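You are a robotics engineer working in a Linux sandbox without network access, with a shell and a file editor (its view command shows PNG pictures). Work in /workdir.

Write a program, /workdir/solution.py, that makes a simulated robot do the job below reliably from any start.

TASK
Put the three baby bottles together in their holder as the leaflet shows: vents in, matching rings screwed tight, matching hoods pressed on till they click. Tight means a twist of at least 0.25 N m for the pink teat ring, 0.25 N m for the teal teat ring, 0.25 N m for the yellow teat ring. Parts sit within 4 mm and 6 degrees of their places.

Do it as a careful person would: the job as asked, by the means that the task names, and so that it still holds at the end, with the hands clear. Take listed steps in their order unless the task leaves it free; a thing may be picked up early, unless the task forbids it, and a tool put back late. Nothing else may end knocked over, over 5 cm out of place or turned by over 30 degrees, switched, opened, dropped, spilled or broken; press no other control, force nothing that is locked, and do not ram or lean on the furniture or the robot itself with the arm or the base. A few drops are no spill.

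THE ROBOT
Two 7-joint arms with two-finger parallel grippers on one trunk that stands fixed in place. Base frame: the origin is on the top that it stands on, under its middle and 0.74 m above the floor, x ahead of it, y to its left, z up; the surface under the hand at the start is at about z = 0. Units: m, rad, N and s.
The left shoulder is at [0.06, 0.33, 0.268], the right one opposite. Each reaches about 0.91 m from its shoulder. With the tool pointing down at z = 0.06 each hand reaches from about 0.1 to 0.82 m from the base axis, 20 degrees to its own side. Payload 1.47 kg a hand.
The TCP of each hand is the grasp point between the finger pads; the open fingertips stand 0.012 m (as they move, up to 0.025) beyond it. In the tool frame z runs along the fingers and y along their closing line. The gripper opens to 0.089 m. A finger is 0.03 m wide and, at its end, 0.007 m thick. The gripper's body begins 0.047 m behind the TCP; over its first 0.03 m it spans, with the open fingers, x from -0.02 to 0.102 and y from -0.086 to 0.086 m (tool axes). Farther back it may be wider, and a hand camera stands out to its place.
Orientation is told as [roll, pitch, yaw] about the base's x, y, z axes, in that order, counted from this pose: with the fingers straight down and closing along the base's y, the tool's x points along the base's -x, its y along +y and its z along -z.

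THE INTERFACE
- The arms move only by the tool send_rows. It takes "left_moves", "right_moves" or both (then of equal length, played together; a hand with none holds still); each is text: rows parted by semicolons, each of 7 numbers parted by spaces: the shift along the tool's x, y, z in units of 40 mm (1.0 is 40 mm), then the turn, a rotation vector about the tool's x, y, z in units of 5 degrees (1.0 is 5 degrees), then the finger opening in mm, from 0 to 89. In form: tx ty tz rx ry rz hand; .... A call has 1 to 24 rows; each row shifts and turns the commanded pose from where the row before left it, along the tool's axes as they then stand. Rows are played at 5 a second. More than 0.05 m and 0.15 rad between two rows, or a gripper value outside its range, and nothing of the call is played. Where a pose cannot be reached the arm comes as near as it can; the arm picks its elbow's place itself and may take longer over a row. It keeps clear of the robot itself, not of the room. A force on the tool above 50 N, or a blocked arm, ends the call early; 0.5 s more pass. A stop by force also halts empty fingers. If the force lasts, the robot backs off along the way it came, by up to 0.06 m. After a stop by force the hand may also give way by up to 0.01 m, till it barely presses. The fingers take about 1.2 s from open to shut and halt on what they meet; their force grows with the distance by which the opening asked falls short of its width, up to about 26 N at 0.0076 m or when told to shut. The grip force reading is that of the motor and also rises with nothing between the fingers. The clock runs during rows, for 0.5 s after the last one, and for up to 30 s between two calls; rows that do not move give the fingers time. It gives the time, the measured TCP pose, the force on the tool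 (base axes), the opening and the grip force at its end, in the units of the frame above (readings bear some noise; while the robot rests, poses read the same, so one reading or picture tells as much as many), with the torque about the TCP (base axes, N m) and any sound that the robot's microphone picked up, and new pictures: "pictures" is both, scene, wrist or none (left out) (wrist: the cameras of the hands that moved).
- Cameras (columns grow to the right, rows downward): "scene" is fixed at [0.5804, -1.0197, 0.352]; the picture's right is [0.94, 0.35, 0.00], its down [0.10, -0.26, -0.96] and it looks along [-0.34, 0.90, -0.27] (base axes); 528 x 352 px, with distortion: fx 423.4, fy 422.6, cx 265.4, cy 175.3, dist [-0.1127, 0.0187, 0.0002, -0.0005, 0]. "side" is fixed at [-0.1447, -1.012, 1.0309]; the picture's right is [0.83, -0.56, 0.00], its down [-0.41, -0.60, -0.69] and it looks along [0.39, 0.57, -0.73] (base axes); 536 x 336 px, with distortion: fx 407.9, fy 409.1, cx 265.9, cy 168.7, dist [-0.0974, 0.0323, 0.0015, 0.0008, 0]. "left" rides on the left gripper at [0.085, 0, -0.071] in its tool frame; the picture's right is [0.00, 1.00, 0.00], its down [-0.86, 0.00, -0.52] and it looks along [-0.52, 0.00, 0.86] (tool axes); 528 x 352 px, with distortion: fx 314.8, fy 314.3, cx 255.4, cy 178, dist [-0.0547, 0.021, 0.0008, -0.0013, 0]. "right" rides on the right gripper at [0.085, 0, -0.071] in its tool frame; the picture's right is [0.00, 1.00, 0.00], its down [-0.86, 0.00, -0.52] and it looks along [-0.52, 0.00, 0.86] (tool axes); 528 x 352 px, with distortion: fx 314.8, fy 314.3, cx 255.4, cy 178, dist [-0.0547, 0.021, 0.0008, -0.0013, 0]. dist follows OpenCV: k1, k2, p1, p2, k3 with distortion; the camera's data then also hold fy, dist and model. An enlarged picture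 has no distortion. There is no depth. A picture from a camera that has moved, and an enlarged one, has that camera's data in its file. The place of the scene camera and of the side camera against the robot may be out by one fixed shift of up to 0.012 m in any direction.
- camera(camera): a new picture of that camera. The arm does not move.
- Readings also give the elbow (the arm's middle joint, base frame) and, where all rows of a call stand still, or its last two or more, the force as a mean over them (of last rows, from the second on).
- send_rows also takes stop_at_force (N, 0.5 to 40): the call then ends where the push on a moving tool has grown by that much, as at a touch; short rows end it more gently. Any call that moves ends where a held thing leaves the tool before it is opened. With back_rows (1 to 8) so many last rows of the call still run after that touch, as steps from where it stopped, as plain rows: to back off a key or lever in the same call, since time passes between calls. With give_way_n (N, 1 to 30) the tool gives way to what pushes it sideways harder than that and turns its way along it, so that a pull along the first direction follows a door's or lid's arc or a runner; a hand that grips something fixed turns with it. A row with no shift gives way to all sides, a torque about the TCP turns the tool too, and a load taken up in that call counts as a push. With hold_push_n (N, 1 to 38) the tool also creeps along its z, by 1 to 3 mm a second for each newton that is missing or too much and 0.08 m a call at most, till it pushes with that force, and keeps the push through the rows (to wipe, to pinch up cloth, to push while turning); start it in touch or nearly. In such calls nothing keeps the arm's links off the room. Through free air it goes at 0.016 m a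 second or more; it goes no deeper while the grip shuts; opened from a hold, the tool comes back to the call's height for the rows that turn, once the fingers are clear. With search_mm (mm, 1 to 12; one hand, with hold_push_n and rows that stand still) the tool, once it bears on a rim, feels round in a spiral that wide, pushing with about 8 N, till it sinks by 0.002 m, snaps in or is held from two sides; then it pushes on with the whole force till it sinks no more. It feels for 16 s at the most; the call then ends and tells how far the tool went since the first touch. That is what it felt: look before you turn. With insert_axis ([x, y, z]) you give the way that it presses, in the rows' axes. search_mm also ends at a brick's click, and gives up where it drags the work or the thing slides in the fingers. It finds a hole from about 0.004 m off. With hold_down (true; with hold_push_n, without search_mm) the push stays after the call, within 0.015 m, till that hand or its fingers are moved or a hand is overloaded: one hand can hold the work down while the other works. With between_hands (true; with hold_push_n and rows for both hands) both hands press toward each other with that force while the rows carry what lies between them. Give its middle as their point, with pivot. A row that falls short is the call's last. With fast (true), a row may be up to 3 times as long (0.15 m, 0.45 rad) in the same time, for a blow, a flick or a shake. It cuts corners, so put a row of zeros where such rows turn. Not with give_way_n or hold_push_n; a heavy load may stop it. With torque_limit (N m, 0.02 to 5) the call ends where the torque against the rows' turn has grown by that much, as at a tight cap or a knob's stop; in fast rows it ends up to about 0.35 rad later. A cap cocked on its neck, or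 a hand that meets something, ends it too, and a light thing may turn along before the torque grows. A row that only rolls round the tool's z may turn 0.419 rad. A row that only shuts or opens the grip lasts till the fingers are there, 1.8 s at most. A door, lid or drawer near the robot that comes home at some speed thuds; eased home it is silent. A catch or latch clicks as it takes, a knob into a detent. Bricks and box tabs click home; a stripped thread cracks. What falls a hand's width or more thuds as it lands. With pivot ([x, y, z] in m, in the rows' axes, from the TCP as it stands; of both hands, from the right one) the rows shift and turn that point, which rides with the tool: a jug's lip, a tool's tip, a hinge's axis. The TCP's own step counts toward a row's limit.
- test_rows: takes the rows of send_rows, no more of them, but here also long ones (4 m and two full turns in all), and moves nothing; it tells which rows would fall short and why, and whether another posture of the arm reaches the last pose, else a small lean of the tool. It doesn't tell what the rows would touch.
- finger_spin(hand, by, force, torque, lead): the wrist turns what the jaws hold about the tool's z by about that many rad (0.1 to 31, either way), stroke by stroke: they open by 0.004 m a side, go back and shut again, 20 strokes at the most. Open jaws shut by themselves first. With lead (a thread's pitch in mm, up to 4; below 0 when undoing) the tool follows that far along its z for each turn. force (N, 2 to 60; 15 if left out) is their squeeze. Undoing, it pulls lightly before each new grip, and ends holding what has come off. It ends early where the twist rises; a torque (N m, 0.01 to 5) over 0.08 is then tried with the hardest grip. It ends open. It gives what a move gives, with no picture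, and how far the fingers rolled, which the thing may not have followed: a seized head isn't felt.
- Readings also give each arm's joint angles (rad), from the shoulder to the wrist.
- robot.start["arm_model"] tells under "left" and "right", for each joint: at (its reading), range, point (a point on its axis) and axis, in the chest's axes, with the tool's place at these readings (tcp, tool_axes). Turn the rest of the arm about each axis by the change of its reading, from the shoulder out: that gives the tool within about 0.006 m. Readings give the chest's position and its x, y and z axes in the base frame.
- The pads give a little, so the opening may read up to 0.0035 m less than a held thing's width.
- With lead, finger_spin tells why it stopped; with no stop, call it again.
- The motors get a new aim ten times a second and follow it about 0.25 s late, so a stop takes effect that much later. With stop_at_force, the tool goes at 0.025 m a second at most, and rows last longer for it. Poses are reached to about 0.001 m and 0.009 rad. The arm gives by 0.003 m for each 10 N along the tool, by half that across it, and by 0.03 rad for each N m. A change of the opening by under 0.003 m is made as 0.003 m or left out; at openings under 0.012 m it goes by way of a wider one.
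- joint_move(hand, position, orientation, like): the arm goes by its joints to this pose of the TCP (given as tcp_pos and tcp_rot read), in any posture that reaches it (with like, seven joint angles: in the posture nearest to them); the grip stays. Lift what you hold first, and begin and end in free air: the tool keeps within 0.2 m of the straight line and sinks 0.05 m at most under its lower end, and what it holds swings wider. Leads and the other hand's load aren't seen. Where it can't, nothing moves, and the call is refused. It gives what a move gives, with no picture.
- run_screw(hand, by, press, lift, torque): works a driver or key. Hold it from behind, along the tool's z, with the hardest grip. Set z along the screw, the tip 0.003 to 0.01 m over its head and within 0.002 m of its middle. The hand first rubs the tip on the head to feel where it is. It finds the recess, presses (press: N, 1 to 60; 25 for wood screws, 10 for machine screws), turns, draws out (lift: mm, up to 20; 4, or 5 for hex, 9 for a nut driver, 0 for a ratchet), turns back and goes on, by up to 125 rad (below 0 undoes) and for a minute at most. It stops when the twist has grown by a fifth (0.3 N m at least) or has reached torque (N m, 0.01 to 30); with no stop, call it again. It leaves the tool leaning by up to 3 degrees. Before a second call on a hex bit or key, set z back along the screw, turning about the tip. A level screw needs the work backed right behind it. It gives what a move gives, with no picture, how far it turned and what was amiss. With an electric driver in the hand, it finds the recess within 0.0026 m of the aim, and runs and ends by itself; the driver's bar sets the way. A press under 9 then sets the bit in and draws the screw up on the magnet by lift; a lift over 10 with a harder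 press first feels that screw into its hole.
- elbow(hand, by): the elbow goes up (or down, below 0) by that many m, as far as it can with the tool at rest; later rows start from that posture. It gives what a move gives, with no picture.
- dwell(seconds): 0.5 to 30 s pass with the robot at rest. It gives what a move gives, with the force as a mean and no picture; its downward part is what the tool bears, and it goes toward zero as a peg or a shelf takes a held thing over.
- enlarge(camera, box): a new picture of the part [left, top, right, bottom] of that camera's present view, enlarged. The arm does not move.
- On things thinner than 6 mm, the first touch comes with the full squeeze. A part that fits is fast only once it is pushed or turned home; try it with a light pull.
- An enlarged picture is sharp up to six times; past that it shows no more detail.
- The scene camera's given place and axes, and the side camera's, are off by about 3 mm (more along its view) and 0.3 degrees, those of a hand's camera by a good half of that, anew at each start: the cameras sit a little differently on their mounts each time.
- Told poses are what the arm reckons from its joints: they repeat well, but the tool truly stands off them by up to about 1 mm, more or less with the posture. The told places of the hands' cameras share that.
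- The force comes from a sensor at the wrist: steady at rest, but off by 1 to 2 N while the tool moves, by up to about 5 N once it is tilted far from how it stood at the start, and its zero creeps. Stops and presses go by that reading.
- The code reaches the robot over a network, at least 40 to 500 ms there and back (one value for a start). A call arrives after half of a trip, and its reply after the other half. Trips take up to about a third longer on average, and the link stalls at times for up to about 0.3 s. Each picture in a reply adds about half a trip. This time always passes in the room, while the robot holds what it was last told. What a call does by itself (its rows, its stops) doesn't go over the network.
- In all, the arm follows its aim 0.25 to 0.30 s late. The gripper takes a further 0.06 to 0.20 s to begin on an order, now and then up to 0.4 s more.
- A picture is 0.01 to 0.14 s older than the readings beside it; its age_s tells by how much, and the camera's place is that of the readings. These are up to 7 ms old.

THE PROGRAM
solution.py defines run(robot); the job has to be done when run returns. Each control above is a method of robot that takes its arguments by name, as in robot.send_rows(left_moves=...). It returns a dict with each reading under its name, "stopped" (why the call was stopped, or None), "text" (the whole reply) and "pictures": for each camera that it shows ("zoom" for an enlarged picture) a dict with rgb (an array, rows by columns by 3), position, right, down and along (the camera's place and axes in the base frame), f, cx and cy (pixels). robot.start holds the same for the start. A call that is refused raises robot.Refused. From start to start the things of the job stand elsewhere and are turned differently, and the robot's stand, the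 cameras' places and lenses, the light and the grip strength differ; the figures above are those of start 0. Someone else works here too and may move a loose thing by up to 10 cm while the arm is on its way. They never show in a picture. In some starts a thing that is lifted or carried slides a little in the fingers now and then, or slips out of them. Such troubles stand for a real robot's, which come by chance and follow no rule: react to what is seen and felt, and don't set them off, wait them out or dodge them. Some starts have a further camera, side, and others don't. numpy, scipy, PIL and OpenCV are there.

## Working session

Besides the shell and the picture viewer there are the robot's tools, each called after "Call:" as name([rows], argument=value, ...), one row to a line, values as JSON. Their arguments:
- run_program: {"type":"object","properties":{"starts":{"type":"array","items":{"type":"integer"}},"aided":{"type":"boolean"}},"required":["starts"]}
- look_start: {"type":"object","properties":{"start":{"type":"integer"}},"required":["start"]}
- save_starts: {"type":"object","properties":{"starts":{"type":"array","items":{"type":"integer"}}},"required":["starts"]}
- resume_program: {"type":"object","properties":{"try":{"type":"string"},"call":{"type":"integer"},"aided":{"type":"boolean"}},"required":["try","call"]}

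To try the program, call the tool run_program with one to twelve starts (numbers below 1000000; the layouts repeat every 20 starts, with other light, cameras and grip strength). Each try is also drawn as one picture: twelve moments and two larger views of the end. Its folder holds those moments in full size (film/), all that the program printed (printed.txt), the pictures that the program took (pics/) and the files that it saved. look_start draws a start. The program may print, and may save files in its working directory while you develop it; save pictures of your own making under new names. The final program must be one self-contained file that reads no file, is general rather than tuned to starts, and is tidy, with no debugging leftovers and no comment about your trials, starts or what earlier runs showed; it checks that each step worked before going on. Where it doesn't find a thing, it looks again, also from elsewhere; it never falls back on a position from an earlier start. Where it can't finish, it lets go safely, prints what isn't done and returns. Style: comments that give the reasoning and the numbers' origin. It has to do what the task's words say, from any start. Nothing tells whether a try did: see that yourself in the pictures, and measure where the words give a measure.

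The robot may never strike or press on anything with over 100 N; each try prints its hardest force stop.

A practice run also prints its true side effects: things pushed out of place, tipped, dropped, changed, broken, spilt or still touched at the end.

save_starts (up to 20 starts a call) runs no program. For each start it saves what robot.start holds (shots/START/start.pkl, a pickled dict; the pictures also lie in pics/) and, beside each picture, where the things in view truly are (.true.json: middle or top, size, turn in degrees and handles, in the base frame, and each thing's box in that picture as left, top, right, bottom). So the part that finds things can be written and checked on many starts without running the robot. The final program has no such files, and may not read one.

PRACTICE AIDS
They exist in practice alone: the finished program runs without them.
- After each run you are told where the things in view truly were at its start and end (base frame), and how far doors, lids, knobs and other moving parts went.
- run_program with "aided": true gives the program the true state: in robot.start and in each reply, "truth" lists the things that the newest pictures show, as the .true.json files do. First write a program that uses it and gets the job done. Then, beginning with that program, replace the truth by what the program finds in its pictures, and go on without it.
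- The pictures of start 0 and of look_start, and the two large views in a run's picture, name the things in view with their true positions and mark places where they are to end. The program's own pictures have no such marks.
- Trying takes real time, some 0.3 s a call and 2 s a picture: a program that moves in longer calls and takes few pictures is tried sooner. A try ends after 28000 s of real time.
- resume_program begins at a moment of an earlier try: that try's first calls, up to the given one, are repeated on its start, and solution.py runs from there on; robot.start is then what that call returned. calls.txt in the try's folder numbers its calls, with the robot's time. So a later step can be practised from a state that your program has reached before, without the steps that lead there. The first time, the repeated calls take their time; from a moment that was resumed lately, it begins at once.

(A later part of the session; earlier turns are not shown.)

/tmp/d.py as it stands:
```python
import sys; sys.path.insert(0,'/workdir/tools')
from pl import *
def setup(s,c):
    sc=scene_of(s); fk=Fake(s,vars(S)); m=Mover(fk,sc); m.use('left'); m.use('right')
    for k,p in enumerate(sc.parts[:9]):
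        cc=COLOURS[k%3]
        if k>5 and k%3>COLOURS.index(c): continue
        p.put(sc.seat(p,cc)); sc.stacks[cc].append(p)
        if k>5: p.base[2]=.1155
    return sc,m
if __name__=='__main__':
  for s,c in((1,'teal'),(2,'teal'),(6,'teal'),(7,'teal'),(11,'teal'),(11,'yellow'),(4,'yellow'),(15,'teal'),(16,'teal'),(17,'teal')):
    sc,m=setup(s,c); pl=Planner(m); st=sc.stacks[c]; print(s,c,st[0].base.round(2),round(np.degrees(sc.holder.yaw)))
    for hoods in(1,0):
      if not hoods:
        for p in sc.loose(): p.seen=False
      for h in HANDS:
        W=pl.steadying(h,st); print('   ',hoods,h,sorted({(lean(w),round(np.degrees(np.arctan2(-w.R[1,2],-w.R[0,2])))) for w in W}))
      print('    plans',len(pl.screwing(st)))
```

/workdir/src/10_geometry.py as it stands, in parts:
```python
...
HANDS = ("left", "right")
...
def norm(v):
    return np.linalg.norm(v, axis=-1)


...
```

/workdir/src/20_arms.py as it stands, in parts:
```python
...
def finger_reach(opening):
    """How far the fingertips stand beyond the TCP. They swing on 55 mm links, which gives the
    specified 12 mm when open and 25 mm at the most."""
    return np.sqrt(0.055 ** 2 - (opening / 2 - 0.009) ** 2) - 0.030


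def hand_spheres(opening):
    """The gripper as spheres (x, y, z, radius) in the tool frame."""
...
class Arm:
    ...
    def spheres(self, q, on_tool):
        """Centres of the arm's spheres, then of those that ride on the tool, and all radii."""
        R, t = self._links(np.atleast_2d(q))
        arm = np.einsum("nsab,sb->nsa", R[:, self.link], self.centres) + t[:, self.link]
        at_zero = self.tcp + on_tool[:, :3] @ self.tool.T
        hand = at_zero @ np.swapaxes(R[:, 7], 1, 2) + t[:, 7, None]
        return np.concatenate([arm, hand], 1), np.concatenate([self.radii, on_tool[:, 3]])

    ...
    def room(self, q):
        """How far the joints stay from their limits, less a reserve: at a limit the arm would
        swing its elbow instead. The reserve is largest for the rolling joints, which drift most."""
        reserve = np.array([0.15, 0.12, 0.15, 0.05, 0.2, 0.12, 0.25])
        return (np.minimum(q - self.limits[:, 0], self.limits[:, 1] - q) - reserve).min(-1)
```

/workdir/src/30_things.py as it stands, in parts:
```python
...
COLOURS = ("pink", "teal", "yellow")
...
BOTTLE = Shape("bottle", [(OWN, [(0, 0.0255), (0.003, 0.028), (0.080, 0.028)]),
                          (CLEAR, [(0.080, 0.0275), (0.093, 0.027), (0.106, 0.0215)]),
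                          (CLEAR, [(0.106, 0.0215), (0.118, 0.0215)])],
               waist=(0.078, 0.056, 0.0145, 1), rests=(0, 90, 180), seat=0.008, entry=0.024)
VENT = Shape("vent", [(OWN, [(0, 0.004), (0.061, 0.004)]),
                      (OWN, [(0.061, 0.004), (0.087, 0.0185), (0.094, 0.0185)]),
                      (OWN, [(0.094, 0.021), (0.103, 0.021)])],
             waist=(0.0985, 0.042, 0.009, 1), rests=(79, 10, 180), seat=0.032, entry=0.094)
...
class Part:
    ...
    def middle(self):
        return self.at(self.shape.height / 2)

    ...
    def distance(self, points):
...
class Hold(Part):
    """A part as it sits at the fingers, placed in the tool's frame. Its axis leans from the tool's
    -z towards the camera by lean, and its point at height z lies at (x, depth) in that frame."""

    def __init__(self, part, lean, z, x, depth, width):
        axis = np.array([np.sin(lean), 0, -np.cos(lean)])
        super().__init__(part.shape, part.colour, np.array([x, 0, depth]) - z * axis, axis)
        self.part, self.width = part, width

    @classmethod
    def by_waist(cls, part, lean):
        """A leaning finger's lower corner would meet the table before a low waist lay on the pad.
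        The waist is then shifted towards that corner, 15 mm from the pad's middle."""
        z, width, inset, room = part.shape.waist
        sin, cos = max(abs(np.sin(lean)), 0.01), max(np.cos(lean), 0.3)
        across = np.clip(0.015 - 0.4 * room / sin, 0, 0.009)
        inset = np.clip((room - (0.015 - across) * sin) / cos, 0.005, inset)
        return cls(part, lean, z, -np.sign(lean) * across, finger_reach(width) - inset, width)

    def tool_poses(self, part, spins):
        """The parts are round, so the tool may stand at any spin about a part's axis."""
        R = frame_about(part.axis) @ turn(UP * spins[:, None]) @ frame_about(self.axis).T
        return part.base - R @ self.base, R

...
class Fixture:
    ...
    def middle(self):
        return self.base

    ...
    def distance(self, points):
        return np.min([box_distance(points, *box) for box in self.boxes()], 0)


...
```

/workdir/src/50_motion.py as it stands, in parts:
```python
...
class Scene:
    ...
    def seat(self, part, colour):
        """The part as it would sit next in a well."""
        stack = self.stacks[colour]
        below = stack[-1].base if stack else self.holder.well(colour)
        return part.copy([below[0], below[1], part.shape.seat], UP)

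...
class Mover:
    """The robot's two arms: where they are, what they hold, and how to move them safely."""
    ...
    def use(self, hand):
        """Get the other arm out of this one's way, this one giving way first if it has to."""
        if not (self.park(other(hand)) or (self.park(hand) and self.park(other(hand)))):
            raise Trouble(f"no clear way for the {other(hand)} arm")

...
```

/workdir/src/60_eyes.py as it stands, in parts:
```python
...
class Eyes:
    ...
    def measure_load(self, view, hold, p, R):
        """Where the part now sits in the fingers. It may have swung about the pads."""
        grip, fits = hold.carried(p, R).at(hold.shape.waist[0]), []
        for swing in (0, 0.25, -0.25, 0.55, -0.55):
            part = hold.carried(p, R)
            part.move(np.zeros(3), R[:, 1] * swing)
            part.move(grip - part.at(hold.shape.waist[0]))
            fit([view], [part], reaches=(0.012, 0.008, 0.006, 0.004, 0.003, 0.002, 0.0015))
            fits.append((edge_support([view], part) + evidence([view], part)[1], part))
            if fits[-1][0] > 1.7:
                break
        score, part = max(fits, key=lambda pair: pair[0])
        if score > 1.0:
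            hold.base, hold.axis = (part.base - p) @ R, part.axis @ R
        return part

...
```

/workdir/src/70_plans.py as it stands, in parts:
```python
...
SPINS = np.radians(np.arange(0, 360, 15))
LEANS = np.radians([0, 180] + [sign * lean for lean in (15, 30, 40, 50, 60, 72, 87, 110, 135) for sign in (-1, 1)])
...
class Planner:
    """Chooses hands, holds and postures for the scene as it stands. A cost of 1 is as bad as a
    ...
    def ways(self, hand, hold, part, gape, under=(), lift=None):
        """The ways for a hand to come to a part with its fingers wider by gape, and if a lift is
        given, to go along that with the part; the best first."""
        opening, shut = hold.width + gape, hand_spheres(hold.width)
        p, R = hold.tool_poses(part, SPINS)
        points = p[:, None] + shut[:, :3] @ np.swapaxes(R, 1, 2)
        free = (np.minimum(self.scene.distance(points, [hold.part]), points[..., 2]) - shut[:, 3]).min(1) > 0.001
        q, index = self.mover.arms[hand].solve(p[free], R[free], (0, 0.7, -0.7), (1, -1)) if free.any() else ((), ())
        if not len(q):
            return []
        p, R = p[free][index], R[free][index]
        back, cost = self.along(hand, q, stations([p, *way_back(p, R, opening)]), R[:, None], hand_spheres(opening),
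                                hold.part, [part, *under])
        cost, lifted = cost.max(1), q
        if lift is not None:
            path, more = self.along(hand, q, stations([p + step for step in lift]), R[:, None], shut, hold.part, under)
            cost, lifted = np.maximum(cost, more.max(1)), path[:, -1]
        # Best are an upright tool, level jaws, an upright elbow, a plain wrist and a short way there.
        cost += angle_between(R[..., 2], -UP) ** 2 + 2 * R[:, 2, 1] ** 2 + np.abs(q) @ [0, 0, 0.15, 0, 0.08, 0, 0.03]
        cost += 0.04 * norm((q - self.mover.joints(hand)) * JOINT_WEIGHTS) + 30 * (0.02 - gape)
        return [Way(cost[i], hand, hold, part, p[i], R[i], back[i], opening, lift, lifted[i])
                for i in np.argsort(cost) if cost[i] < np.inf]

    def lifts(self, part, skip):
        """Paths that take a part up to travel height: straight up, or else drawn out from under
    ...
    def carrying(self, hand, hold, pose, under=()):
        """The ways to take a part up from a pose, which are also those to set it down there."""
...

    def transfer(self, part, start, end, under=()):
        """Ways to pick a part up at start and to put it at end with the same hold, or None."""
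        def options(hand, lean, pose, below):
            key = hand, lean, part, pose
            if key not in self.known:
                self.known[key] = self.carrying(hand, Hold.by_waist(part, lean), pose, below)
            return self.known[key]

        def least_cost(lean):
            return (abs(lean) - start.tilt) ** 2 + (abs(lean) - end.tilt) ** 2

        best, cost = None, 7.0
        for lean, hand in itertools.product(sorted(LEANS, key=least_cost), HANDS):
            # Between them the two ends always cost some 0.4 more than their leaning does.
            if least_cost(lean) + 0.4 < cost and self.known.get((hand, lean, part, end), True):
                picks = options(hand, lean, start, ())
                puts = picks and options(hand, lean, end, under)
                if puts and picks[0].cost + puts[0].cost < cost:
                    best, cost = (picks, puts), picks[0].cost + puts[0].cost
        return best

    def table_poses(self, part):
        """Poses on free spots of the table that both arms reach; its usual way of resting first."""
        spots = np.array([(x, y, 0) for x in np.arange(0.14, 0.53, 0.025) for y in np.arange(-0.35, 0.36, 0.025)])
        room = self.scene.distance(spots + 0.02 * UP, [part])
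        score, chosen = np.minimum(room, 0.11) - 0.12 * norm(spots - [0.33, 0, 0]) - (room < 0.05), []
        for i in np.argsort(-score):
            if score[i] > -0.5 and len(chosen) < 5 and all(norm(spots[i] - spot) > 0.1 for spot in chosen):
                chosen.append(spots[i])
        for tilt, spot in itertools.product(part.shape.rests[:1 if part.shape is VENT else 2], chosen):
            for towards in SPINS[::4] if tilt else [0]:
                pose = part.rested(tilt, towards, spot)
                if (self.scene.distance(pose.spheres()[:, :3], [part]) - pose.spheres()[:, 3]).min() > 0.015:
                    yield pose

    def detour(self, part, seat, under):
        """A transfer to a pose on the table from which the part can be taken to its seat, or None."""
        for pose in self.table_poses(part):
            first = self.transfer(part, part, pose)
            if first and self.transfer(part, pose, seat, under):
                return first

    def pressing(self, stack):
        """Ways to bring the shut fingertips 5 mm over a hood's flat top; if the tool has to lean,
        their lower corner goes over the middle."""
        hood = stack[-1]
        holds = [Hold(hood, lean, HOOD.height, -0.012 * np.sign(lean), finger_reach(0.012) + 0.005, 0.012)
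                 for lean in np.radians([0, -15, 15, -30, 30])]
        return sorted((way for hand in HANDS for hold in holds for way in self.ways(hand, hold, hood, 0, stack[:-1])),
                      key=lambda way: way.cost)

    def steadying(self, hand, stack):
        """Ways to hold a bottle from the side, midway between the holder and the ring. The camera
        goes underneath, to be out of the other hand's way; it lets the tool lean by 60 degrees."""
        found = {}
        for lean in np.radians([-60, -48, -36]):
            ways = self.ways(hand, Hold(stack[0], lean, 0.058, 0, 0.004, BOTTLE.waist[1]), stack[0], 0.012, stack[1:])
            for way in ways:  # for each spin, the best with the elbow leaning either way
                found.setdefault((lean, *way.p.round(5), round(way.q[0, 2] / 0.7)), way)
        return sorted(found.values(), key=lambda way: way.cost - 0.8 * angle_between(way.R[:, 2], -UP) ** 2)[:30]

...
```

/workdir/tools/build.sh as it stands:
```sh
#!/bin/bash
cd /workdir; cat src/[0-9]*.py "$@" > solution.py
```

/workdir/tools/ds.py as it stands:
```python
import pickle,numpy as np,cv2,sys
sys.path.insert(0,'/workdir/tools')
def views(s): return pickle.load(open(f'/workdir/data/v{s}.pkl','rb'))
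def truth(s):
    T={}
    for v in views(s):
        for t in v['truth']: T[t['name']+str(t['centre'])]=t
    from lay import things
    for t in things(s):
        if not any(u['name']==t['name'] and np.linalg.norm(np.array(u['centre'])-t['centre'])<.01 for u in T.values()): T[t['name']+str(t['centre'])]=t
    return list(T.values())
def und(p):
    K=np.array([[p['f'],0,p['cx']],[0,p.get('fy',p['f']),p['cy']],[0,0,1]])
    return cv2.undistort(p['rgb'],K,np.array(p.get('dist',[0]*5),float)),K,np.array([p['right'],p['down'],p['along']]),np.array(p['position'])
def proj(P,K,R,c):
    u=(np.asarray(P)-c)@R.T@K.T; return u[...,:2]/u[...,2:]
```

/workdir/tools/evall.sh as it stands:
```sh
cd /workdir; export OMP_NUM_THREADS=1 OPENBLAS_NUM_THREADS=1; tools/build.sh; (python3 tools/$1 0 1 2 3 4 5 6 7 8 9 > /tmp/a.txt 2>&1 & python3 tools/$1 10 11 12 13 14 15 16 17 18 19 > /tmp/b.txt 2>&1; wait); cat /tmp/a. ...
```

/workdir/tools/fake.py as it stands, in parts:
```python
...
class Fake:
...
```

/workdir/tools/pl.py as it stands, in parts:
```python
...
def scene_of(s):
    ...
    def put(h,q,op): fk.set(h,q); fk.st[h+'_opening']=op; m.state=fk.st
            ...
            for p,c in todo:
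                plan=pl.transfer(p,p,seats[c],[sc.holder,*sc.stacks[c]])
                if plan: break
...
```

View /workdir/start0/pics/000_side.png

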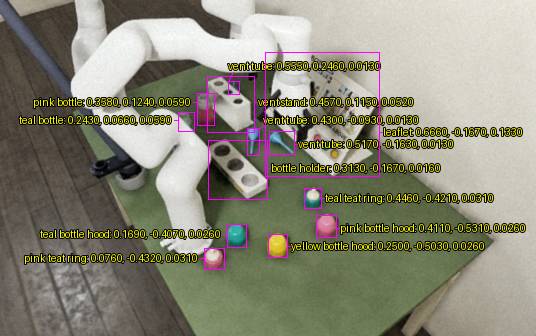

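```bash
cd /workdir; python3 - <<'E'
import re
f='src/70_plans.py'; s=open(f).read()
s=s.replace("""        p, R = hold.tool_poses(part, SPINS)
""","""        # Round an upright part the spins are squared to the holder, whose wells leave little room.
        p, R = hold.tool_poses(part, SPINS + self.scene.holder.yaw * (part.tilt < 0.1))
""")
s=s.replace("Hold(stack[0], lean, 0.058, 0, 0.004, BOTTLE.waist[1])","Hold(stack[0], lean, 0.058, 0, 0.010, BOTTLE.waist[1])")
open(f,'w').write(s)
E
tools/build.sh; cat tools/fake.py; OMP_NUM_THREADS=1 python3 /tmp/d.py
```

```text
"kinematic stand-in for the robot: no pictures, no physics"
import pickle,numpy as np,time
from scipy.spatial.transform import Rotation
class Fake:
    class Refused(Exception): pass
    def __init__(s,n,G):
        s.start=pickle.load(open(f'/workdir/shots/{n}/start.pkl','rb')); s.st={k:v for k,v in s.start.items() if k!='pictures'}; s.G=G; s.n=0
        s.arms={h:G['Arm'](s.start['arm_model'][h],np.array(s.start['chest position'])) for h in('left','right')}
    def set(s,h,q):
        p,R=s.arms[h].pose(np.array(q)); s.st=dict(s.st); s.st[h+'_joint angles']=list(q); s.st[h+'_tcp_pos']=p.tolist(); s.st[h+'_tcp_rot']=Rotation.from_matrix(R@s.G['TOOL_DOWN']).as_euler('xyz').tolist(); s.n+=1; return s.st
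    def joint_move(s,hand,position,orientation,like): return s.set(hand,like)
    def camera(s,camera): return dict(pictures={camera:None},truth=[dict(name='vent stand',centre=[.42,.15,.05],yaw=-90)])
1 teal [ 0.31 -0.09  0.01] 83
    1 left [(-48, -7), (-48, 173)]
    1 right [(-60, -7), (-48, -7), (-48, 173)]
    plans 11
    0 left [(-48, -7), (-48, 173)]
    0 right [(-60, -7), (-48, -7), (-48, 173)]
    plans 11
2 teal [ 0.38 -0.19  0.01] 158
    1 left [(-60, 68), (-48, 68)]
    1 right [(-60, -112), (-60, 68), (-48, -112), (-48, 68)]
    plans 12
    0 left [(-60, 68), (-48, 68)]
    0 right [(-60, -112), (-60, 68), (-48, -112), (-48, 68)]
    plans 12
6 teal [ 0.33 -0.15  0.01] 85
    1 left [(-60, 175), (-48, 175)]
    1 right [(-60, -5), (-60, 175), (-48, -5), (-48, 175)]
    plans 12
    0 left [(-60, 175), (-48, 175)]
    0 right [(-60, -5), (-60, 175), (-48, -5), (-48, 175)]
    plans 12
7 teal [0.29 0.15 0.01] 6
    1 left [(-60, -84), (-60, 96), (-48, -84), (-48, 96)]
    1 right [(-60, -84), (-48, -84)]
    plans 9
    0 left [(-60, -84), (-60, 96), (-48, -84), (-48, 96)]
    0 right [(-60, -84), (-48, -84)]
    plans 9
11 teal [0.24 0.01 0.01] 158
    1 left [(-60, 68), (-48, 68)]
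    1 right [(-48, 68)]
    plans 6
    0 left [(-60, 68), (-48, 68)]
    0 right [(-48, 68)]
    plans 6
11 yellow [0.16 0.04 0.01] 158
    1 left [(-60, 68), (-48, 68)]
    1 right [(-48, 68)]
    plans 4
    0 left [(-60, 68), (-48, 68)]
    0 right [(-48, 68)]
    plans 4
4 yellow [ 0.16 -0.03  0.01] 166
    1 left [(-48, 76)]
    1 right [(-48, 76)]
    plans 2
    0 left [(-48, 76)]
    0 right [(-48, 76)]
    plans 2
15 teal [ 0.13 -0.04  0.01] 84
    1 left [(-60, -6), (-48, -6)]
    1 right [(-60, -6), (-48, -6)]
    plans 9
    0 left [(-60, -6), (-48, -6)]
    0 right [(-60, -6), (-48, -6)]
    plans 9
16 teal [ 0.29 -0.17  0.01] 96
    1 left [(-48, 6)]
    1 right [(-60, 6), (-48, 6)]
    plans 5
    0 left [(-48, 6)]
    0 right [(-60, 6), (-48, 6)]
    plans 5
17 teal [ 0.34 -0.02  0.01] 99
    1 left [(-60, -171), (-48, -171), (-48, 9)]
    1 right [(-60, -171), (-48, -171), (-48, 9)]
    plans 15
    0 left [(-60, -171), (-60, 9), (-48, -171), (-48, 9)]
    0 right [(-60, -171), (-48, -171), (-48, 9)]
    plans 17
```

```bash
cd /workdir; cat tools/top.py; OMP_NUM_THREADS=1 python3 tools/top.py 3 10 15 19 1 13
```

```text
import sys; sys.path.insert(0,'/workdir/tools')
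from pl import *
COL={'pink':(160,100,255),'teal':(180,200,0),'yellow':(0,210,255),'blue':(255,150,80)}
def top(sc,title,K=480):
    im=np.full((int(.95*K),int(1.4*K),3),(60,100,60),np.uint8)
    px=lambda P:np.stack([(.7-P[...,1])*K,(.82-P[...,0])*K],-1)
    for t in [sc.mast]+sc.things()[::-1]:
        for k,(look,P) in enumerate(t.pieces()):
            if t is sc.mast and k>1: continue
            h=cv2.convexHull(px(P).astype(np.float32)).round().astype(np.int32)
            cv2.fillConvexPoly(im,h,COL[t.colour] if isinstance(t,Part) and look>5 else (220,220,220)); cv2.polylines(im,[h],True,(0,0,0))
    for y in(.33,-.33): cv2.circle(im,tuple(px(np.array([.06,y])).astype(int).tolist()),int(.063*K),(120,120,120),-1)
    for c in COLOURS: cv2.circle(im,tuple(px(sc.holder.well(c)).astype(int).tolist()),int(.028*K),COL[c],2)
    cv2.putText(im,title,(5,25),0,.9,(255,255,255),2); return im
if __name__=='__main__':
    ims=[top(scene_of(int(s)),s) for s in sys.argv[1:]]
    while len(ims)%3: ims.append(ims[0]*0)
    cv2.imwrite('/workdir/out/top.png',np.vstack([np.hstack(ims[i:i+3]) for i in range(0,len(ims),3)]))
```

View /workdir/out/top.png

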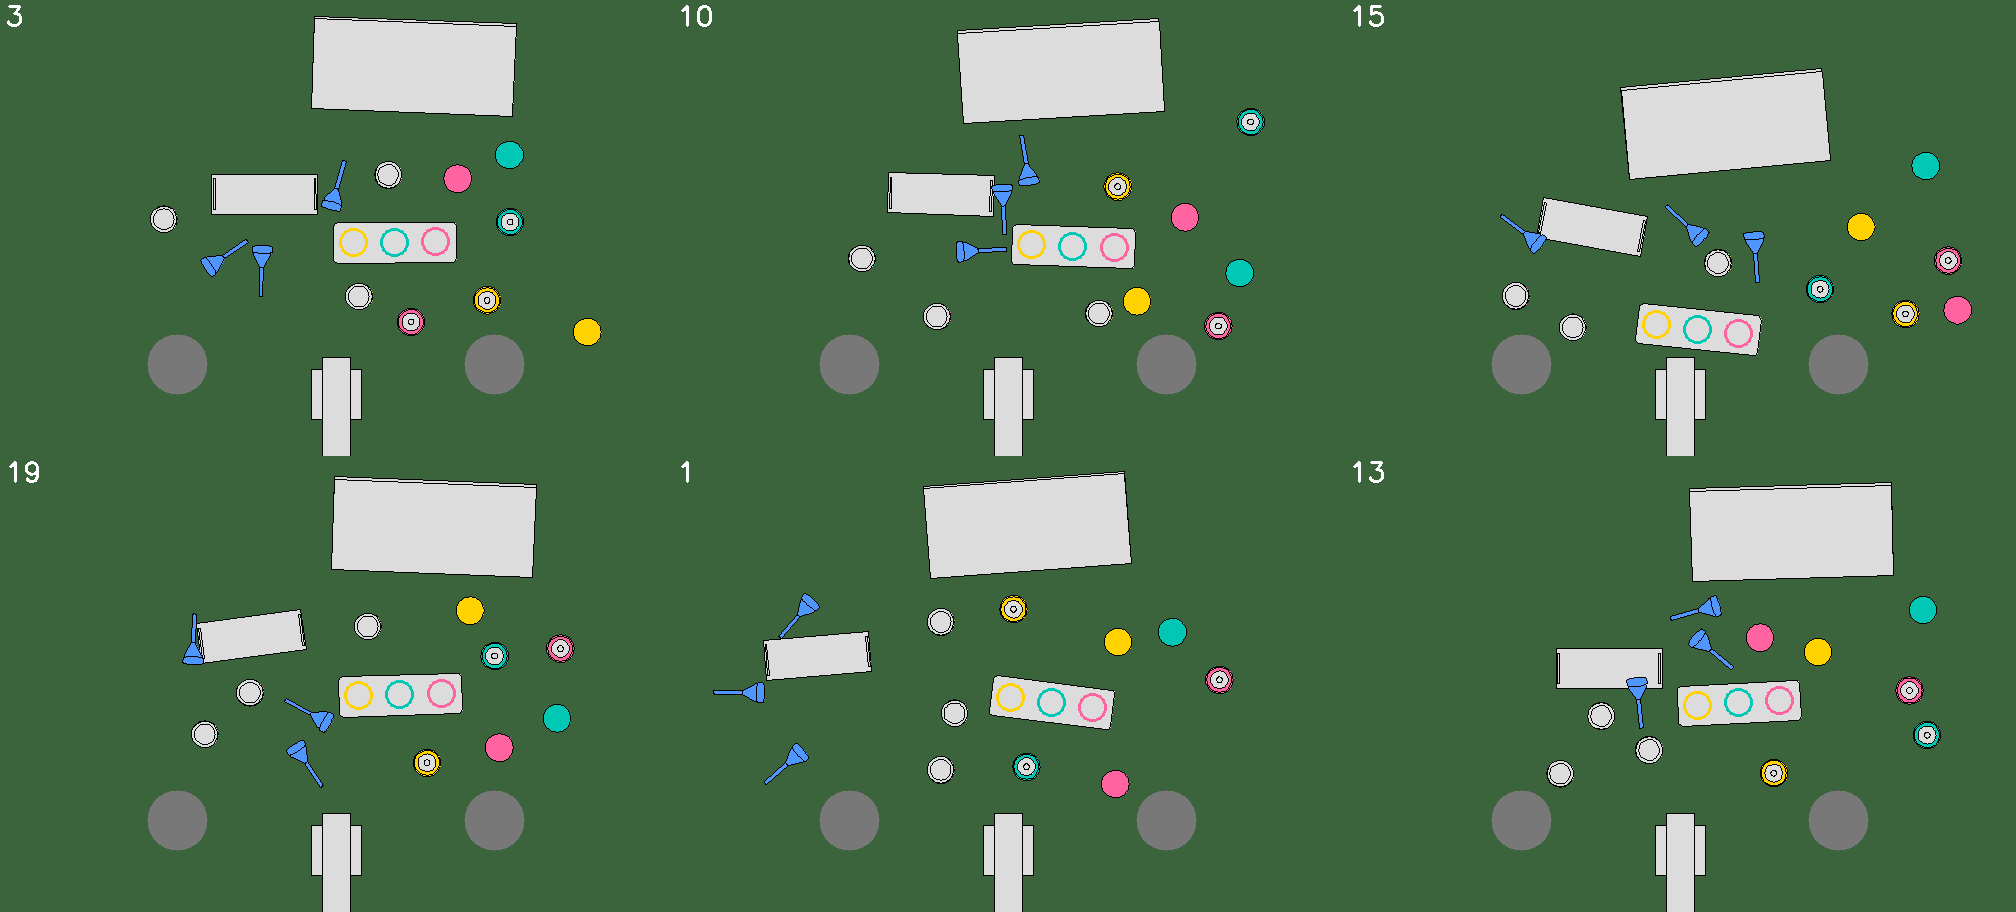

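```bash
cd /workdir; python3 - <<'E'
f='src/30_things.py'; s=open(f).read()
s=s.replace("        self.part, self.width = part, width\n","        self.part, self.lean, self.z, self.width = part, lean, z, width\n")
s=s.replace('''    def tool_poses(self, part, spins):''','''    @classmethod
    def by_tube(cls, vent, lean, z):
        """A lying vent by its 8 mm tube, with the fingertips' lower corner just past it."""
        across = 0.011 * np.clip(4 * (abs(lean) - vent.tilt), -1, 1)
        return cls(vent, lean, z, np.sign(lean) * across, finger_reach(0.008) - 0.005, 0.008)

    def tool_poses(self, part, spins):''')
open(f,'w').write(s)
f='src/60_eyes.py'; s=open(f).read()
s=s.replace("hold.shape.waist[0]","hold.z")
open(f,'w').write(s)
f='src/70_plans.py'; s=open(f).read()
a=s.index("    def transfer(self"); b=s.index("    def table_poses")
s=s[:a]+'''    def transfer(self, holds, start, end, under=()):
        """Ways to pick a part up at start and to put it at end with one of the holds, or None."""
        def options(hand, hold, pose, below):
            if (hand, hold, pose) not in self.known:
                self.known[hand, hold, pose] = self.carrying(hand, hold, pose, below)
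            return self.known[hand, hold, pose]

        def least_cost(hold):
            return (abs(hold.lean) - start.tilt) ** 2 + (abs(hold.lean) - end.tilt) ** 2

        best, cost = None, 7.0
        for hold, hand in itertools.product(sorted(holds, key=least_cost), HANDS):
            # Between them the two ends always cost some 0.4 more than their leaning does.
            if least_cost(hold) + 0.4 < cost and self.known.get((hand, hold, end), True):
                picks = options(hand, hold, start, ())
                puts = picks and options(hand, hold, end, under)
                if puts and picks[0].cost + puts[0].cost < cost:
                    best, cost = (picks, puts), picks[0].cost + puts[0].cost
        return best

'''+s[b:]
a=s.index("    def detour(self"); b=s.index("    def pressing")
s=s[:a]+'''    def direct(self, part, seat, under):
        return self.transfer([Hold.by_waist(part, lean) for lean in LEANS], part, seat, under)

    def detour(self, part, seat, under):
        """A transfer to a pose on the table from which the part can be taken to its seat, or None.
        A vent whose flange lies against something goes there by its tube."""
        by_waist = [Hold.by_waist(part, lean) for lean in LEANS]
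        by_tube = [Hold.by_tube(part, lean, z) for lean in LEANS[2:] for z in (0.045, 0.02) if part.shape is VENT]
        for holds, pose in itertools.product((by_waist, by_tube), list(self.table_poses(part))):
            first = self.transfer(holds, part, pose)
            if first and self.transfer(by_waist, pose, seat, under):
                return first

'''+s[b:]
open(f,'w').write(s)
f='tools/pl.py'; s=open(f).read()
s=s.replace("pl.transfer(p,p,seats[c]","pl.direct(p,seats[c]")
open(f,'w').write(s)
E
time bash tools/evall.sh pl.py
```

```text
 0 
    bott  | p L0 0.1 0.2 | t L0 0.1 0.0 | y L0 0.0 0.0  t1
    vent  | p L72 0.3 1.7 | t L-60 0.2 1.3 | y L-87 1.3 2.5  t3
    teat  | p R-30 0.7 0.4 [L0/-60 L2.00 c2.7 n13] | t R0 0.1 0.1 [L0/-60 L2.00 c3.0 n5] | y L-15 0.2 0.1 [R0/-60 L2.00 c2.8 n30]  t11
    hood  | p R0 0.1 0.1 [R0] | t R0 0.9 0.0 [R0] | y R0 0.3 0.0 [R0]  t6 calls 106
 1 
    bott  | p R0 0.2 0.2 | t L0 0.1 0.2 | y L0 0.0 0.0  t2
    vent  | p L40 0.7 0.7 | t L40 0.7 0.6 | DETOUR y L135 2.6 1.2 | y L50 0.4 0.9  t6
    teat  | p R0 0.1 0.1 [L0/-60 L2.00 c2.7 n25] | t L0 0.0 0.0 [L0/-60 L2.00 c2.8 n11] | y L0 0.0 0.0 [R0/-60 L2.00 c2.7 n28]  t11
    hood  | p R-30 0.4 0.3 [R0] | t R0 0.1 0.0 [R0] | y L0 0.2 0.1 [L0]  t9 calls 116
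 2 
    bott  | p L0 0.1 0.2 | t L0 0.1 0.0 | y L0 0.1 0.0  t2
    vent  | p L-60 0.4 1.3 | t L-50 0.6 0.9 | y L-60 1.4 1.2  t4
    teat  | p R-15 0.1 0.2 [L0/-60 L2.00 c2.7 n27] | t R-15 0.2 0.2 [L0/-60 L2.00 c2.9 n12] | y R0 0.1 0.1 [L0/-60 L2.00 c2.7 n39]  t19
    hood  | p R-15 0.2 0.2 [R0] | t R0 0.0 0.1 [R0] | y R-30 0.7 0.4 [R0]  t11 calls 116
 3 
    bott  | p L0 0.1 0.2 | t L0 0.1 0.0 | y L0 0.0 0.0  t1
    vent  | p L-72 0.6 1.8 | t L-60 0.7 1.2 FAIL blue vent  t4
    teat  | p L0 0.2 0.1 [L0/-60 L2.00 c2.7 n15] | t R0 0.1 0.1 [R0/-60 L2.00 c2.9 n15] | y R-30 0.4 0.3 [L0/-60 L2.00 c2.8 n37]  t20
    hood  | p L0 0.1 0.0 [L0] | t R0 0.1 0.1 [R0] | y R-15 0.3 0.1 [R0]  t7 calls 105
 4 
    bott  | p R0 0.2 0.1 | t L0 0.1 0.2 | y L0 0.0 0.0  t2
    vent  | p R-60 0.5 1.2 | t R50 0.3 1.0 | y L60 0.9 1.4 dog  t7
    teat  | p R0 0.1 0.1 [R0/-60 L2.00 c2.6 n23] | t L0 0.2 0.2 [R0/-60 L2.00 c2.9 n4] | y R-15 0.2 0.1 [R15/-48 L0.50 c6.0 n3]  t13
    hood  | p R0 0.1 0.1 [R0] | t L0 0.2 0.2 [L0] | y L0 0.1 0.0 [L0]  t7 calls 114
 5 
    bott  | p R-15 0.3 0.2 | t L0 0.2 0.2 | y R0 0.2 0.1  t3
    vent  | p R-40 0.9 0.5 | t R-50 0.8 0.8 | DETOUR y R72 0.4 0.1 | y R-50 0.6 0.8  t4
    teat  | p R-30 0.8 0.4 [L0/-60 L1.50 c3.2 n10**] | t R0 0.1 0.2 [R0/-60 L2.00 c2.8 n10] | y R0 0.1 0.0 [L0/-60 L2.00 c3.2 n22]  t23
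    hood  | p R-15 0.1 0.2 [R0] | t R0 0.1 0.0 [R0] | y R-30 0.8 0.3 [R0]  t10 calls 125
 6 
    bott  | p R-15 0.4 0.2 | t L0 0.1 0.2 | y L0 0.0 0.0  t4
    vent  | p L72 0.2 1.7 | t L60 0.2 1.1 | y R-60 0.4 1.3  t4
    teat  | p R0 0.1 0.1 [L0/-60 L2.00 c2.7 n18] | t R-30 0.4 0.4 [R0/-60 L2.00 c2.9 n12] | y R-15 0.5 0.1 [L0/-60 L2.00 c2.8 n36]  t17
    hood  | p R0 0.1 0.1 [R0] | t R0 0.1 0.0 [R0] | y R0 0.1 0.0 [R0]  t7 calls 112
 7 
    bott  | p L-15 0.2 0.2 | t L-15 0.5 0.1 | y L0 0.1 0.0  t3
    vent  | p L-50 0.4 0.8 | t L-50 0.6 0.8 | y L-30 1.0 0.3  t3
    teat  | p L0 0.0 0.2 [R0/-60 L2.00 c2.8 n15] | t L0 0.2 0.1 [L0/-60 L2.00 c2.9 n9] | y L0 0.1 0.0 [L0/-60 L2.00 c2.7 n18]  t15
    hood  | p L0 0.1 0.1 [L0] | t R0 0.2 0.2 [R0] | y R-30 0.5 0.4 [R0]  t10 calls 108
 8 
    bott  | p L0 0.1 0.2 | t L0 0.1 0.0 | y L0 0.0 0.0  t2
    vent  | p R-60 0.4 1.2 | t R-40 0.7 0.5 | y R-60 0.6 1.2  t3
    teat  | p R0 0.1 0.1 [L0/-60 L2.00 c2.7 n10] | t R-15 0.2 0.2 [R0/-60 L2.00 c2.9 n13] | y L0 0.2 0.1 [L0/-60 L2.00 c2.8 n35]  t20
    hood  | p R0 0.1 0.1 [R0] | t R0 0.1 0.0 [R0] | y R-15 0.8 0.1 [R0]  t8 calls 111
 9 
    bott  | p L0 0.1 0.2 | t L0 0.8 0.0 | y L0 0.0 0.0  t3
    vent  | p L-50 0.8 0.9 | t L-60 0.7 1.2 dog | y L-72 0.5 1.8  t8
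    teat  | p R-30 0.5 0.4 [L0/-60 L2.00 c2.7 n15] | t R-15 0.6 0.2 [R0/-60 L2.00 c2.9 n8] | y R0 0.1 0.0 [L0/-60 L2.00 c2.9 n36]  t17
    hood  | p R-15 0.1 0.2 [R0] | t R0 0.1 0.0 [R0] | y L0 0.1 0.1 [L0]  t7 calls 116
10 
    bott  | p R0 0.3 0.2 | t R0 0.2 0.0 | y R-15 0.3 0.1  t3
    vent  | p L-30 1.1 0.5 | t L-72 1.7 1.7 FAIL blue vent  t5
    teat  | p R-30 0.5 0.4 [L0/-60 L2.00 c2.7 n18] | t R0 0.1 0.1 [R0/-60 L2.00 c2.9 n15] | y L0 0.2 0.1 [L0/-60 L2.00 c2.8 n35]  t14
    hood  | p R0 0.1 0.1 [R0] | t R0 0.4 0.0 [R0] | y R15 0.9 0.1 [R0]  t8 calls 110
11 
    bott  | p L0 0.2 0.1 | t L-15 0.6 0.1 | y L0 0.0 0.0  t2
    vent  | p L50 0.7 0.9 | t L-15 2.9 0.1 | y L-50 0.8 0.8 dog  t5
    teat  | p R0 0.1 0.2 [R0/-60 L2.00 c2.6 n23] | t L0 0.2 0.2 [R0/-60 L2.00 c2.9 n6] | y R0 0.1 0.0 [R0/-60 L2.00 c3.1 n4]  t12
    hood  | p L0 0.2 0.1 [L0] | t L-15 0.2 0.1 [L0] | y R0 0.1 0.2 [R0]  t7 calls 106
12 
    bott  | p L0 0.1 0.2 | t L0 0.8 0.0 | y L0 0.2 0.0  t5
    vent  | p L-40 0.7 0.6 | t L-15 0.7 0.2 | y L72 0.8 2.0 dog  t12
    teat  | p R-15 0.4 0.2 [R0/-60 L2.00 c2.6 n30] | t R-15 0.4 0.1 [R15/-48 L0.25 c8.6 n3] | y L0 0.2 0.2 [R0/-60 L2.00 c3.0 n4]  t15
    hood  | p R0 0.1 0.0 [R0] | t R0 0.1 0.0 [R0] | y R-30 0.4 0.4 [R0]  t9 calls 115
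13 
    bott  | p L0 0.2 0.2 | t L0 0.8 0.0 | y L0 0.0 0.0  t4
    vent  | p L-30 1.8 0.4 | t R-50 0.6 0.9 | DETOUR y R135 2.6 1.4 dog | y R-72 0.2 1.7  t18
    teat  | p R0 0.1 0.1 [L0/-60 L2.00 c2.7 n17] | t R0 0.3 0.1 [R0/-60 L2.00 c2.9 n13] | y R-15 0.5 0.1 [L0/-60 L2.00 c2.8 n26]  t15
    hood  | p L0 0.1 0.1 [L0] | t R0 0.1 0.1 [R0] | y R0 0.1 0.0 [R0]  t6 calls 114
14 
    bott  | p L-15 0.2 0.2 | t L0 0.4 0.0 | y L0 0.0 0.0  t3
    vent  | p L-60 0.8 1.2 | t L-40 0.8 0.5 | y L-50 0.6 0.8  t4
    teat  | p L-15 0.2 0.1 [L0/-60 L2.00 c2.7 n29] | t L-15 0.3 0.1 [R0/-60 L2.00 c2.9 n16] | y L0 0.2 0.1 [R0/-60 L2.00 c2.9 n8]  t13
    hood  | p L0 0.2 0.1 [L0] | t R0 0.1 0.1 [R0] | y L0 0.1 0.1 [L0]  t6 calls 106
15 
    bott  | p L-15 0.6 0.3 | t L0 0.8 0.0 | y L0 0.0 0.0  t6
    vent  | p L-40 0.7 0.6 | t L-50 0.4 0.8 | DETOUR y L-87 0.3 0.2 | y L-50 0.5 0.8  t3
    teat  | p R0 0.1 0.3 [L0/-60 L2.00 c2.9 n31*] | t R-15 0.6 0.3 [R0/-60 L1.75 c2.9 n9] | y R15 0.5 0.1 [R0/-60 L2.00 c2.7 n20]  t20
    hood  | p R0 0.3 0.2 [R0] | t R0 0.1 0.0 [R0] | y R0 0.1 0.0 [R0]  t7 calls 115
16 
    bott  | p L0 0.2 0.2 | t L0 0.2 0.0 | y L0 0.0 0.0  t2
    vent  | p L40 0.6 0.5 | t L-50 0.4 0.9 | y L-60 1.0 1.2  t5
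    teat  | p R0 0.1 0.2 [L0/-60 L2.00 c2.7 n8] | t R-15 0.2 0.2 [L0/-60 L2.00 c2.9 n5] | y R0 0.1 0.1 [R0/-60 L2.00 c2.7 n31]  t12
    hood  | p R0 0.1 0.1 [R0] | t L0 0.2 0.2 [L0] | y R0 0.1 0.1 [R0]  t7 calls 111
17 
    bott  | p L-15 0.2 0.2 | t L-15 0.6 0.1 | y L0 0.2 0.0  t4
    vent  | p R-60 0.8 1.2 | t L-87 0.6 2.8 | y L40 0.7 0.7  t4
    teat  | p R0 0.2 0.1 [L0/-60 L2.00 c2.7 n25] | t L0 0.0 0.0 [R0/-60 L2.00 c3.1 n15] | y L0 0.2 0.1 [R0/-60 L2.00 c2.8 n39]  t15
    hood  | p L0 0.2 0.1 [L0] | t R0 0.1 0.1 [R0] | y L0 0.1 0.1 [L0]  t7 calls 129
18 
    bott  | p L-15 0.2 0.3 | t L-15 0.4 0.1 | y L0 0.1 0.0  t3
    vent  | p L-40 0.7 0.6 | t L-60 1.0 1.2 | y L-50 0.8 0.8  t7
    teat  | p L0 0.0 0.1 [L0/-60 L2.00 c2.8 n17] | t L0 0.1 0.0 [L0/-60 L2.00 c2.8 n7] | y R0 0.1 0.1 [R0/-60 L2.00 c2.6 n35]  t12
    hood  | p R-15 0.8 0.1 [R0] | t R0 0.1 0.0 [R0] | y R0 0.1 0.0 [R0]  t8 calls 98
19 
    bott  | p L0 0.1 0.2 | t L-15 0.3 0.1 | y L0 0.0 0.0  t2
    vent  | p L40 0.6 0.6 | DETOUR t L-72 0.2 0.2 | t R-72 0.3 1.7 FAIL blue vent  t10
    teat  | p R0 0.1 0.2 [L0/-60 L2.00 c2.7 n12] | t R0 0.1 0.1 [L0/-60 L2.00 c3.0 n12] | y L-15 0.2 0.1 [R0/-60 L2.00 c2.8 n34]  t12
    hood  | p R-15 0.7 0.1 [R0] | t R0 0.3 0.0 [R0] | y R0 0.1 0.0 [R0]  t8 calls 104
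real	5m20.645s
user	9m41.787s
sys	0m45.314s
```

```bash
cd /workdir; cat > /tmp/e.py <<'E'
import sys; sys.path.insert(0,'/workdir/tools')
from pl import *
for s,pt in((3,(.44,0)),(10,(.42,0)),(19,(.45,.29)),(15,(.4,.32))):
    sc=scene_of(s); fk=Fake(s,vars(S)); m=Mover(fk,sc); m.use('left'); m.use('right')
    for k,p in enumerate(sc.parts[:3]):
        p.put(sc.seat(p,COLOURS[k])); sc.stacks[COLOURS[k]].append(p)
    v=min(sc.parts[3:6],key=lambda p:norm(p.middle[:2]-pt))
    for p in sc.parts[3:6]: p.seen=p is v
    print(s,v.base.round(3),v.axis.round(2),np.degrees(v.tilt).round(), 'gap',(sc.distance(v.spheres()[:,:3],[v])-v.spheres()[:,3]).round(3))
    pl=Planner(m); print('  lifts',[np.round(l[-1],2).tolist() for l in pl.lifts(v,[v])])
    for z in(.045,.02):
      o=[]
      for l in sorted(LEANS[2:]):
        h=Hold.by_tube(v,l,z); p,R=h.tool_poses(v,SPINS); sp=hand_spheres(.008); P=p[:,None]+sp[:,:3]@np.swapaxes(R,1,2)
        a=(sc.distance(P,[v])-sp[:,3]).min(1); b=(P[...,2]-sp[:,3]).min(1); k=np.argmax(np.minimum(a,b))
        sp=hand_spheres(.019); P=p[:,None]+sp[:,:3]@np.swapaxes(R,1,2); c=(v.distance(P)-sp[:,3]).min(1)
        if min(a[k],b[k])>-.004: o.append('%d:s%d %.0f/%.0f/%.0f n%d'%(np.degrees(l).round(),k*15,a[k]*1e3,b[k]*1e3,c[k]*1e3,sum(len(pl.carrying(hh,h,v)) for hh in HANDS)))
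      print('  ',z,o)
E
OMP_NUM_THREADS=1 python3 /tmp/e.py
```

```text
3 [ 0.485 -0.016  0.003] [-0.94  0.27  0.19] 79.0 gap [0.052 0.045 0.041 0.038 0.029 0.018 0.011]
  lifts [[0.0, 0.0, 0.14]]
   0.045 ['-87:s165 18/2/6 n0', '-72:s150 5/1/3 n0', '72:s165 1/2/3 n0', '87:s165 16/2/6 n0']
   0.02 ['-87:s180 23/-1/6 n0', '-72:s165 15/-2/6 n0', '72:s165 9/-2/6 n0', '87:s180 17/-1/6 n0']
10 [0.332 0.008 0.004] [0.98 0.06 0.17] 80.0 gap [ 0.012  0.013  0.018  0.018  0.012  0.002 -0.002]
  lifts [[0.0, 0.0, 0.14]]
   0.045 ['-60:s225 3/-3/-1 n0', '60:s225 5/-3/-1 n0', '72:s225 9/0/3 n0']
   0.02 ['-87:s165 1/-2/6 n0']
19 [0.491 0.296 0.002] [-0.98  0.03  0.2 ] 78.0 gap [ 0.008  0.     0.004  0.007  0.004 -0.002 -0.003]
  lifts [[0.0, 0.0, 0.14]]
   0.045 ['-87:s225 -1/-2/6 n0', '-72:s225 -0/1/4 n0', '-60:s225 -4/-3/-1 n0', '60:s225 -4/-3/-1 n0', '72:s225 -0/1/4 n0', '87:s225 -1/-2/6 n0']
   0.02 ['-87:s180 -2/-2/6 n0', '87:s180 -2/-2/6 n0']
15 [0.372 0.373 0.003] [-0.6  -0.78  0.18] 79.0 gap [ 0.068  0.055  0.043  0.031  0.014 -0.002 -0.001]
  lifts [[0.0, 0.0, 0.14]]
   0.045 ['-87:s180 15/4/6 n3', '-72:s210 11/1/3 n0', '-60:s225 12/-3/-1 n0', '60:s225 12/-3/-1 n0', '72:s210 11/1/3 n0', '87:s180 15/4/6 n3']
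   0.02 ['-87:s180 32/-1/6 n0', '-72:s180 4/-1/6 n0', '72:s180 7/-1/6 n0', '87:s180 6/-1/6 n0']
```

```bash
cd /workdir; sed -i 's/across = 0.011 \* np.clip(4 \* (abs(lean) - vent.tilt), -1, 1)/across = 0.010 * np.clip(4 * (vent.tilt - abs(lean)), -1, 1)/' src/30_things.py; tools/build.sh; OMP_NUM_THREADS=1 python3 /tmp/e.py
```

```text
3 [ 0.485 -0.016  0.003] [-0.94  0.27  0.19] 79.0 gap [0.052 0.045 0.041 0.038 0.029 0.018 0.011]
  lifts [[0.0, 0.0, 0.14]]
   0.045 ['-110:s180 16/5/2 n6', '-87:s165 9/3/4 n0', '-72:s165 5/3/6 n0', '-60:s165 2/4/6 n0', '-50:s165 -3/3/6 n0', '50:s165 -3/3/6 n0', '60:s165 2/4/6 n0', '72:s165 2/3/6 n0', '87:s165 9/3/4 n0', '110:s180 16/5/2 n3', '135:s180 29/5/6 n0']
   0.02 ['-110:s180 13/0/6 n0', '-87:s180 12/0/6 n0', '-72:s180 3/0/6 n0', '-60:s165 14/-1/6 n0', '-50:s165 7/-1/6 n0', '50:s165 5/-1/6 n0', '60:s165 12/-1/6 n0', '72:s180 3/0/6 n0', '87:s180 12/0/6 n0', '110:s180 35/0/6 n0', '135:s180 7/0/6 n0']
10 [0.332 0.008 0.004] [0.98 0.06 0.17] 80.0 gap [ 0.012  0.013  0.018  0.018  0.012  0.002 -0.002]
  lifts [[0.0, 0.0, 0.14]]
   0.045 ['-110:s165 -0/3/2 n0', '-60:s225 -1/1/6 n0', '-50:s225 3/1/6 n0', '-40:s225 4/0/6 n0', '-30:s225 4/0/4 n0', '30:s225 4/-1/4 n0', '40:s225 4/0/6 n0', '50:s225 3/1/6 n0', '60:s225 3/1/6 n0', '72:s225 6/1/6 n0', '110:s165 -0/3/2 n0', '135:s150 -0/1/6 n0']
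   0.02 ['-110:s150 5/-3/6 n0', '-87:s165 3/-1/6 n0', '110:s150 5/-3/6 n0', '135:s150 0/-3/6 n0']
19 [0.491 0.296 0.002] [-0.98  0.03  0.2 ] 78.0 gap [ 0.008  0.     0.004  0.007  0.004 -0.002 -0.003]
  lifts [[0.0, 0.0, 0.14]]
   0.045 ['-110:s225 0/0/2 n0', '-87:s225 0/0/3 n0', '-72:s225 0/1/6 n0', '-60:s225 0/1/6 n0', '-50:s225 0/0/6 n0', '-40:s225 0/0/6 n0', '-30:s225 -0/0/4 n0', '30:s225 -0/0/4 n0', '40:s225 0/0/6 n0', '50:s225 0/0/6 n0', '60:s225 0/1/6 n0', '72:s225 0/1/6 n0', '87:s225 0/0/3 n0', '110:s225 0/0/2 n0', '135:s210 -2/1/6 n0']
   0.02 ['-110:s195 -3/-2/6 n0', '-87:s210 -3/-4/6 n0', '-72:s210 -2/-3/6 n0', '72:s210 -2/-3/6 n0', '87:s210 -3/-4/6 n0', '110:s195 -3/-2/6 n0', '135:s195 -2/-2/6 n0']
15 [0.372 0.373 0.003] [-0.6  -0.78  0.18] 79.0 gap [ 0.068  0.055  0.043  0.031  0.014 -0.002 -0.001]
  lifts [[0.0, 0.0, 0.14]]
   0.045 ['-110:s180 18/5/2 n3', '-87:s180 5/5/4 n3', '-72:s195 7/4/6 n0', '-60:s210 9/2/6 n0', '-50:s210 2/2/6 n0', '-40:s225 10/1/6 n0', '-30:s225 2/1/4 n0', '30:s225 2/1/4 n0', '40:s225 10/1/6 n0', '50:s210 2/2/6 n0', '60:s210 9/2/6 n0', '72:s195 7/4/6 n0', '87:s180 5/5/4 n3', '110:s180 18/5/2 n4', '135:s180 24/5/6 n1']
   0.02 ['-110:s180 39/1/6 n0', '-87:s180 25/1/6 n0', '-72:s180 7/1/6 n0', '-60:s180 -0/1/6 n0', '-50:s210 15/-3/6 n0', '-40:s210 3/-3/6 n0', '-30:s225 5/-4/6 n0', '30:s225 5/-4/6 n0', '40:s210 3/-3/6 n0', '50:s210 15/-3/6 n0', '60:s180 1/1/6 n0', '72:s180 12/1/6 n0', '87:s180 11/1/6 n0', '110:s180 35/1/6 n0', '135:s180 45/0/6 n0']
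```

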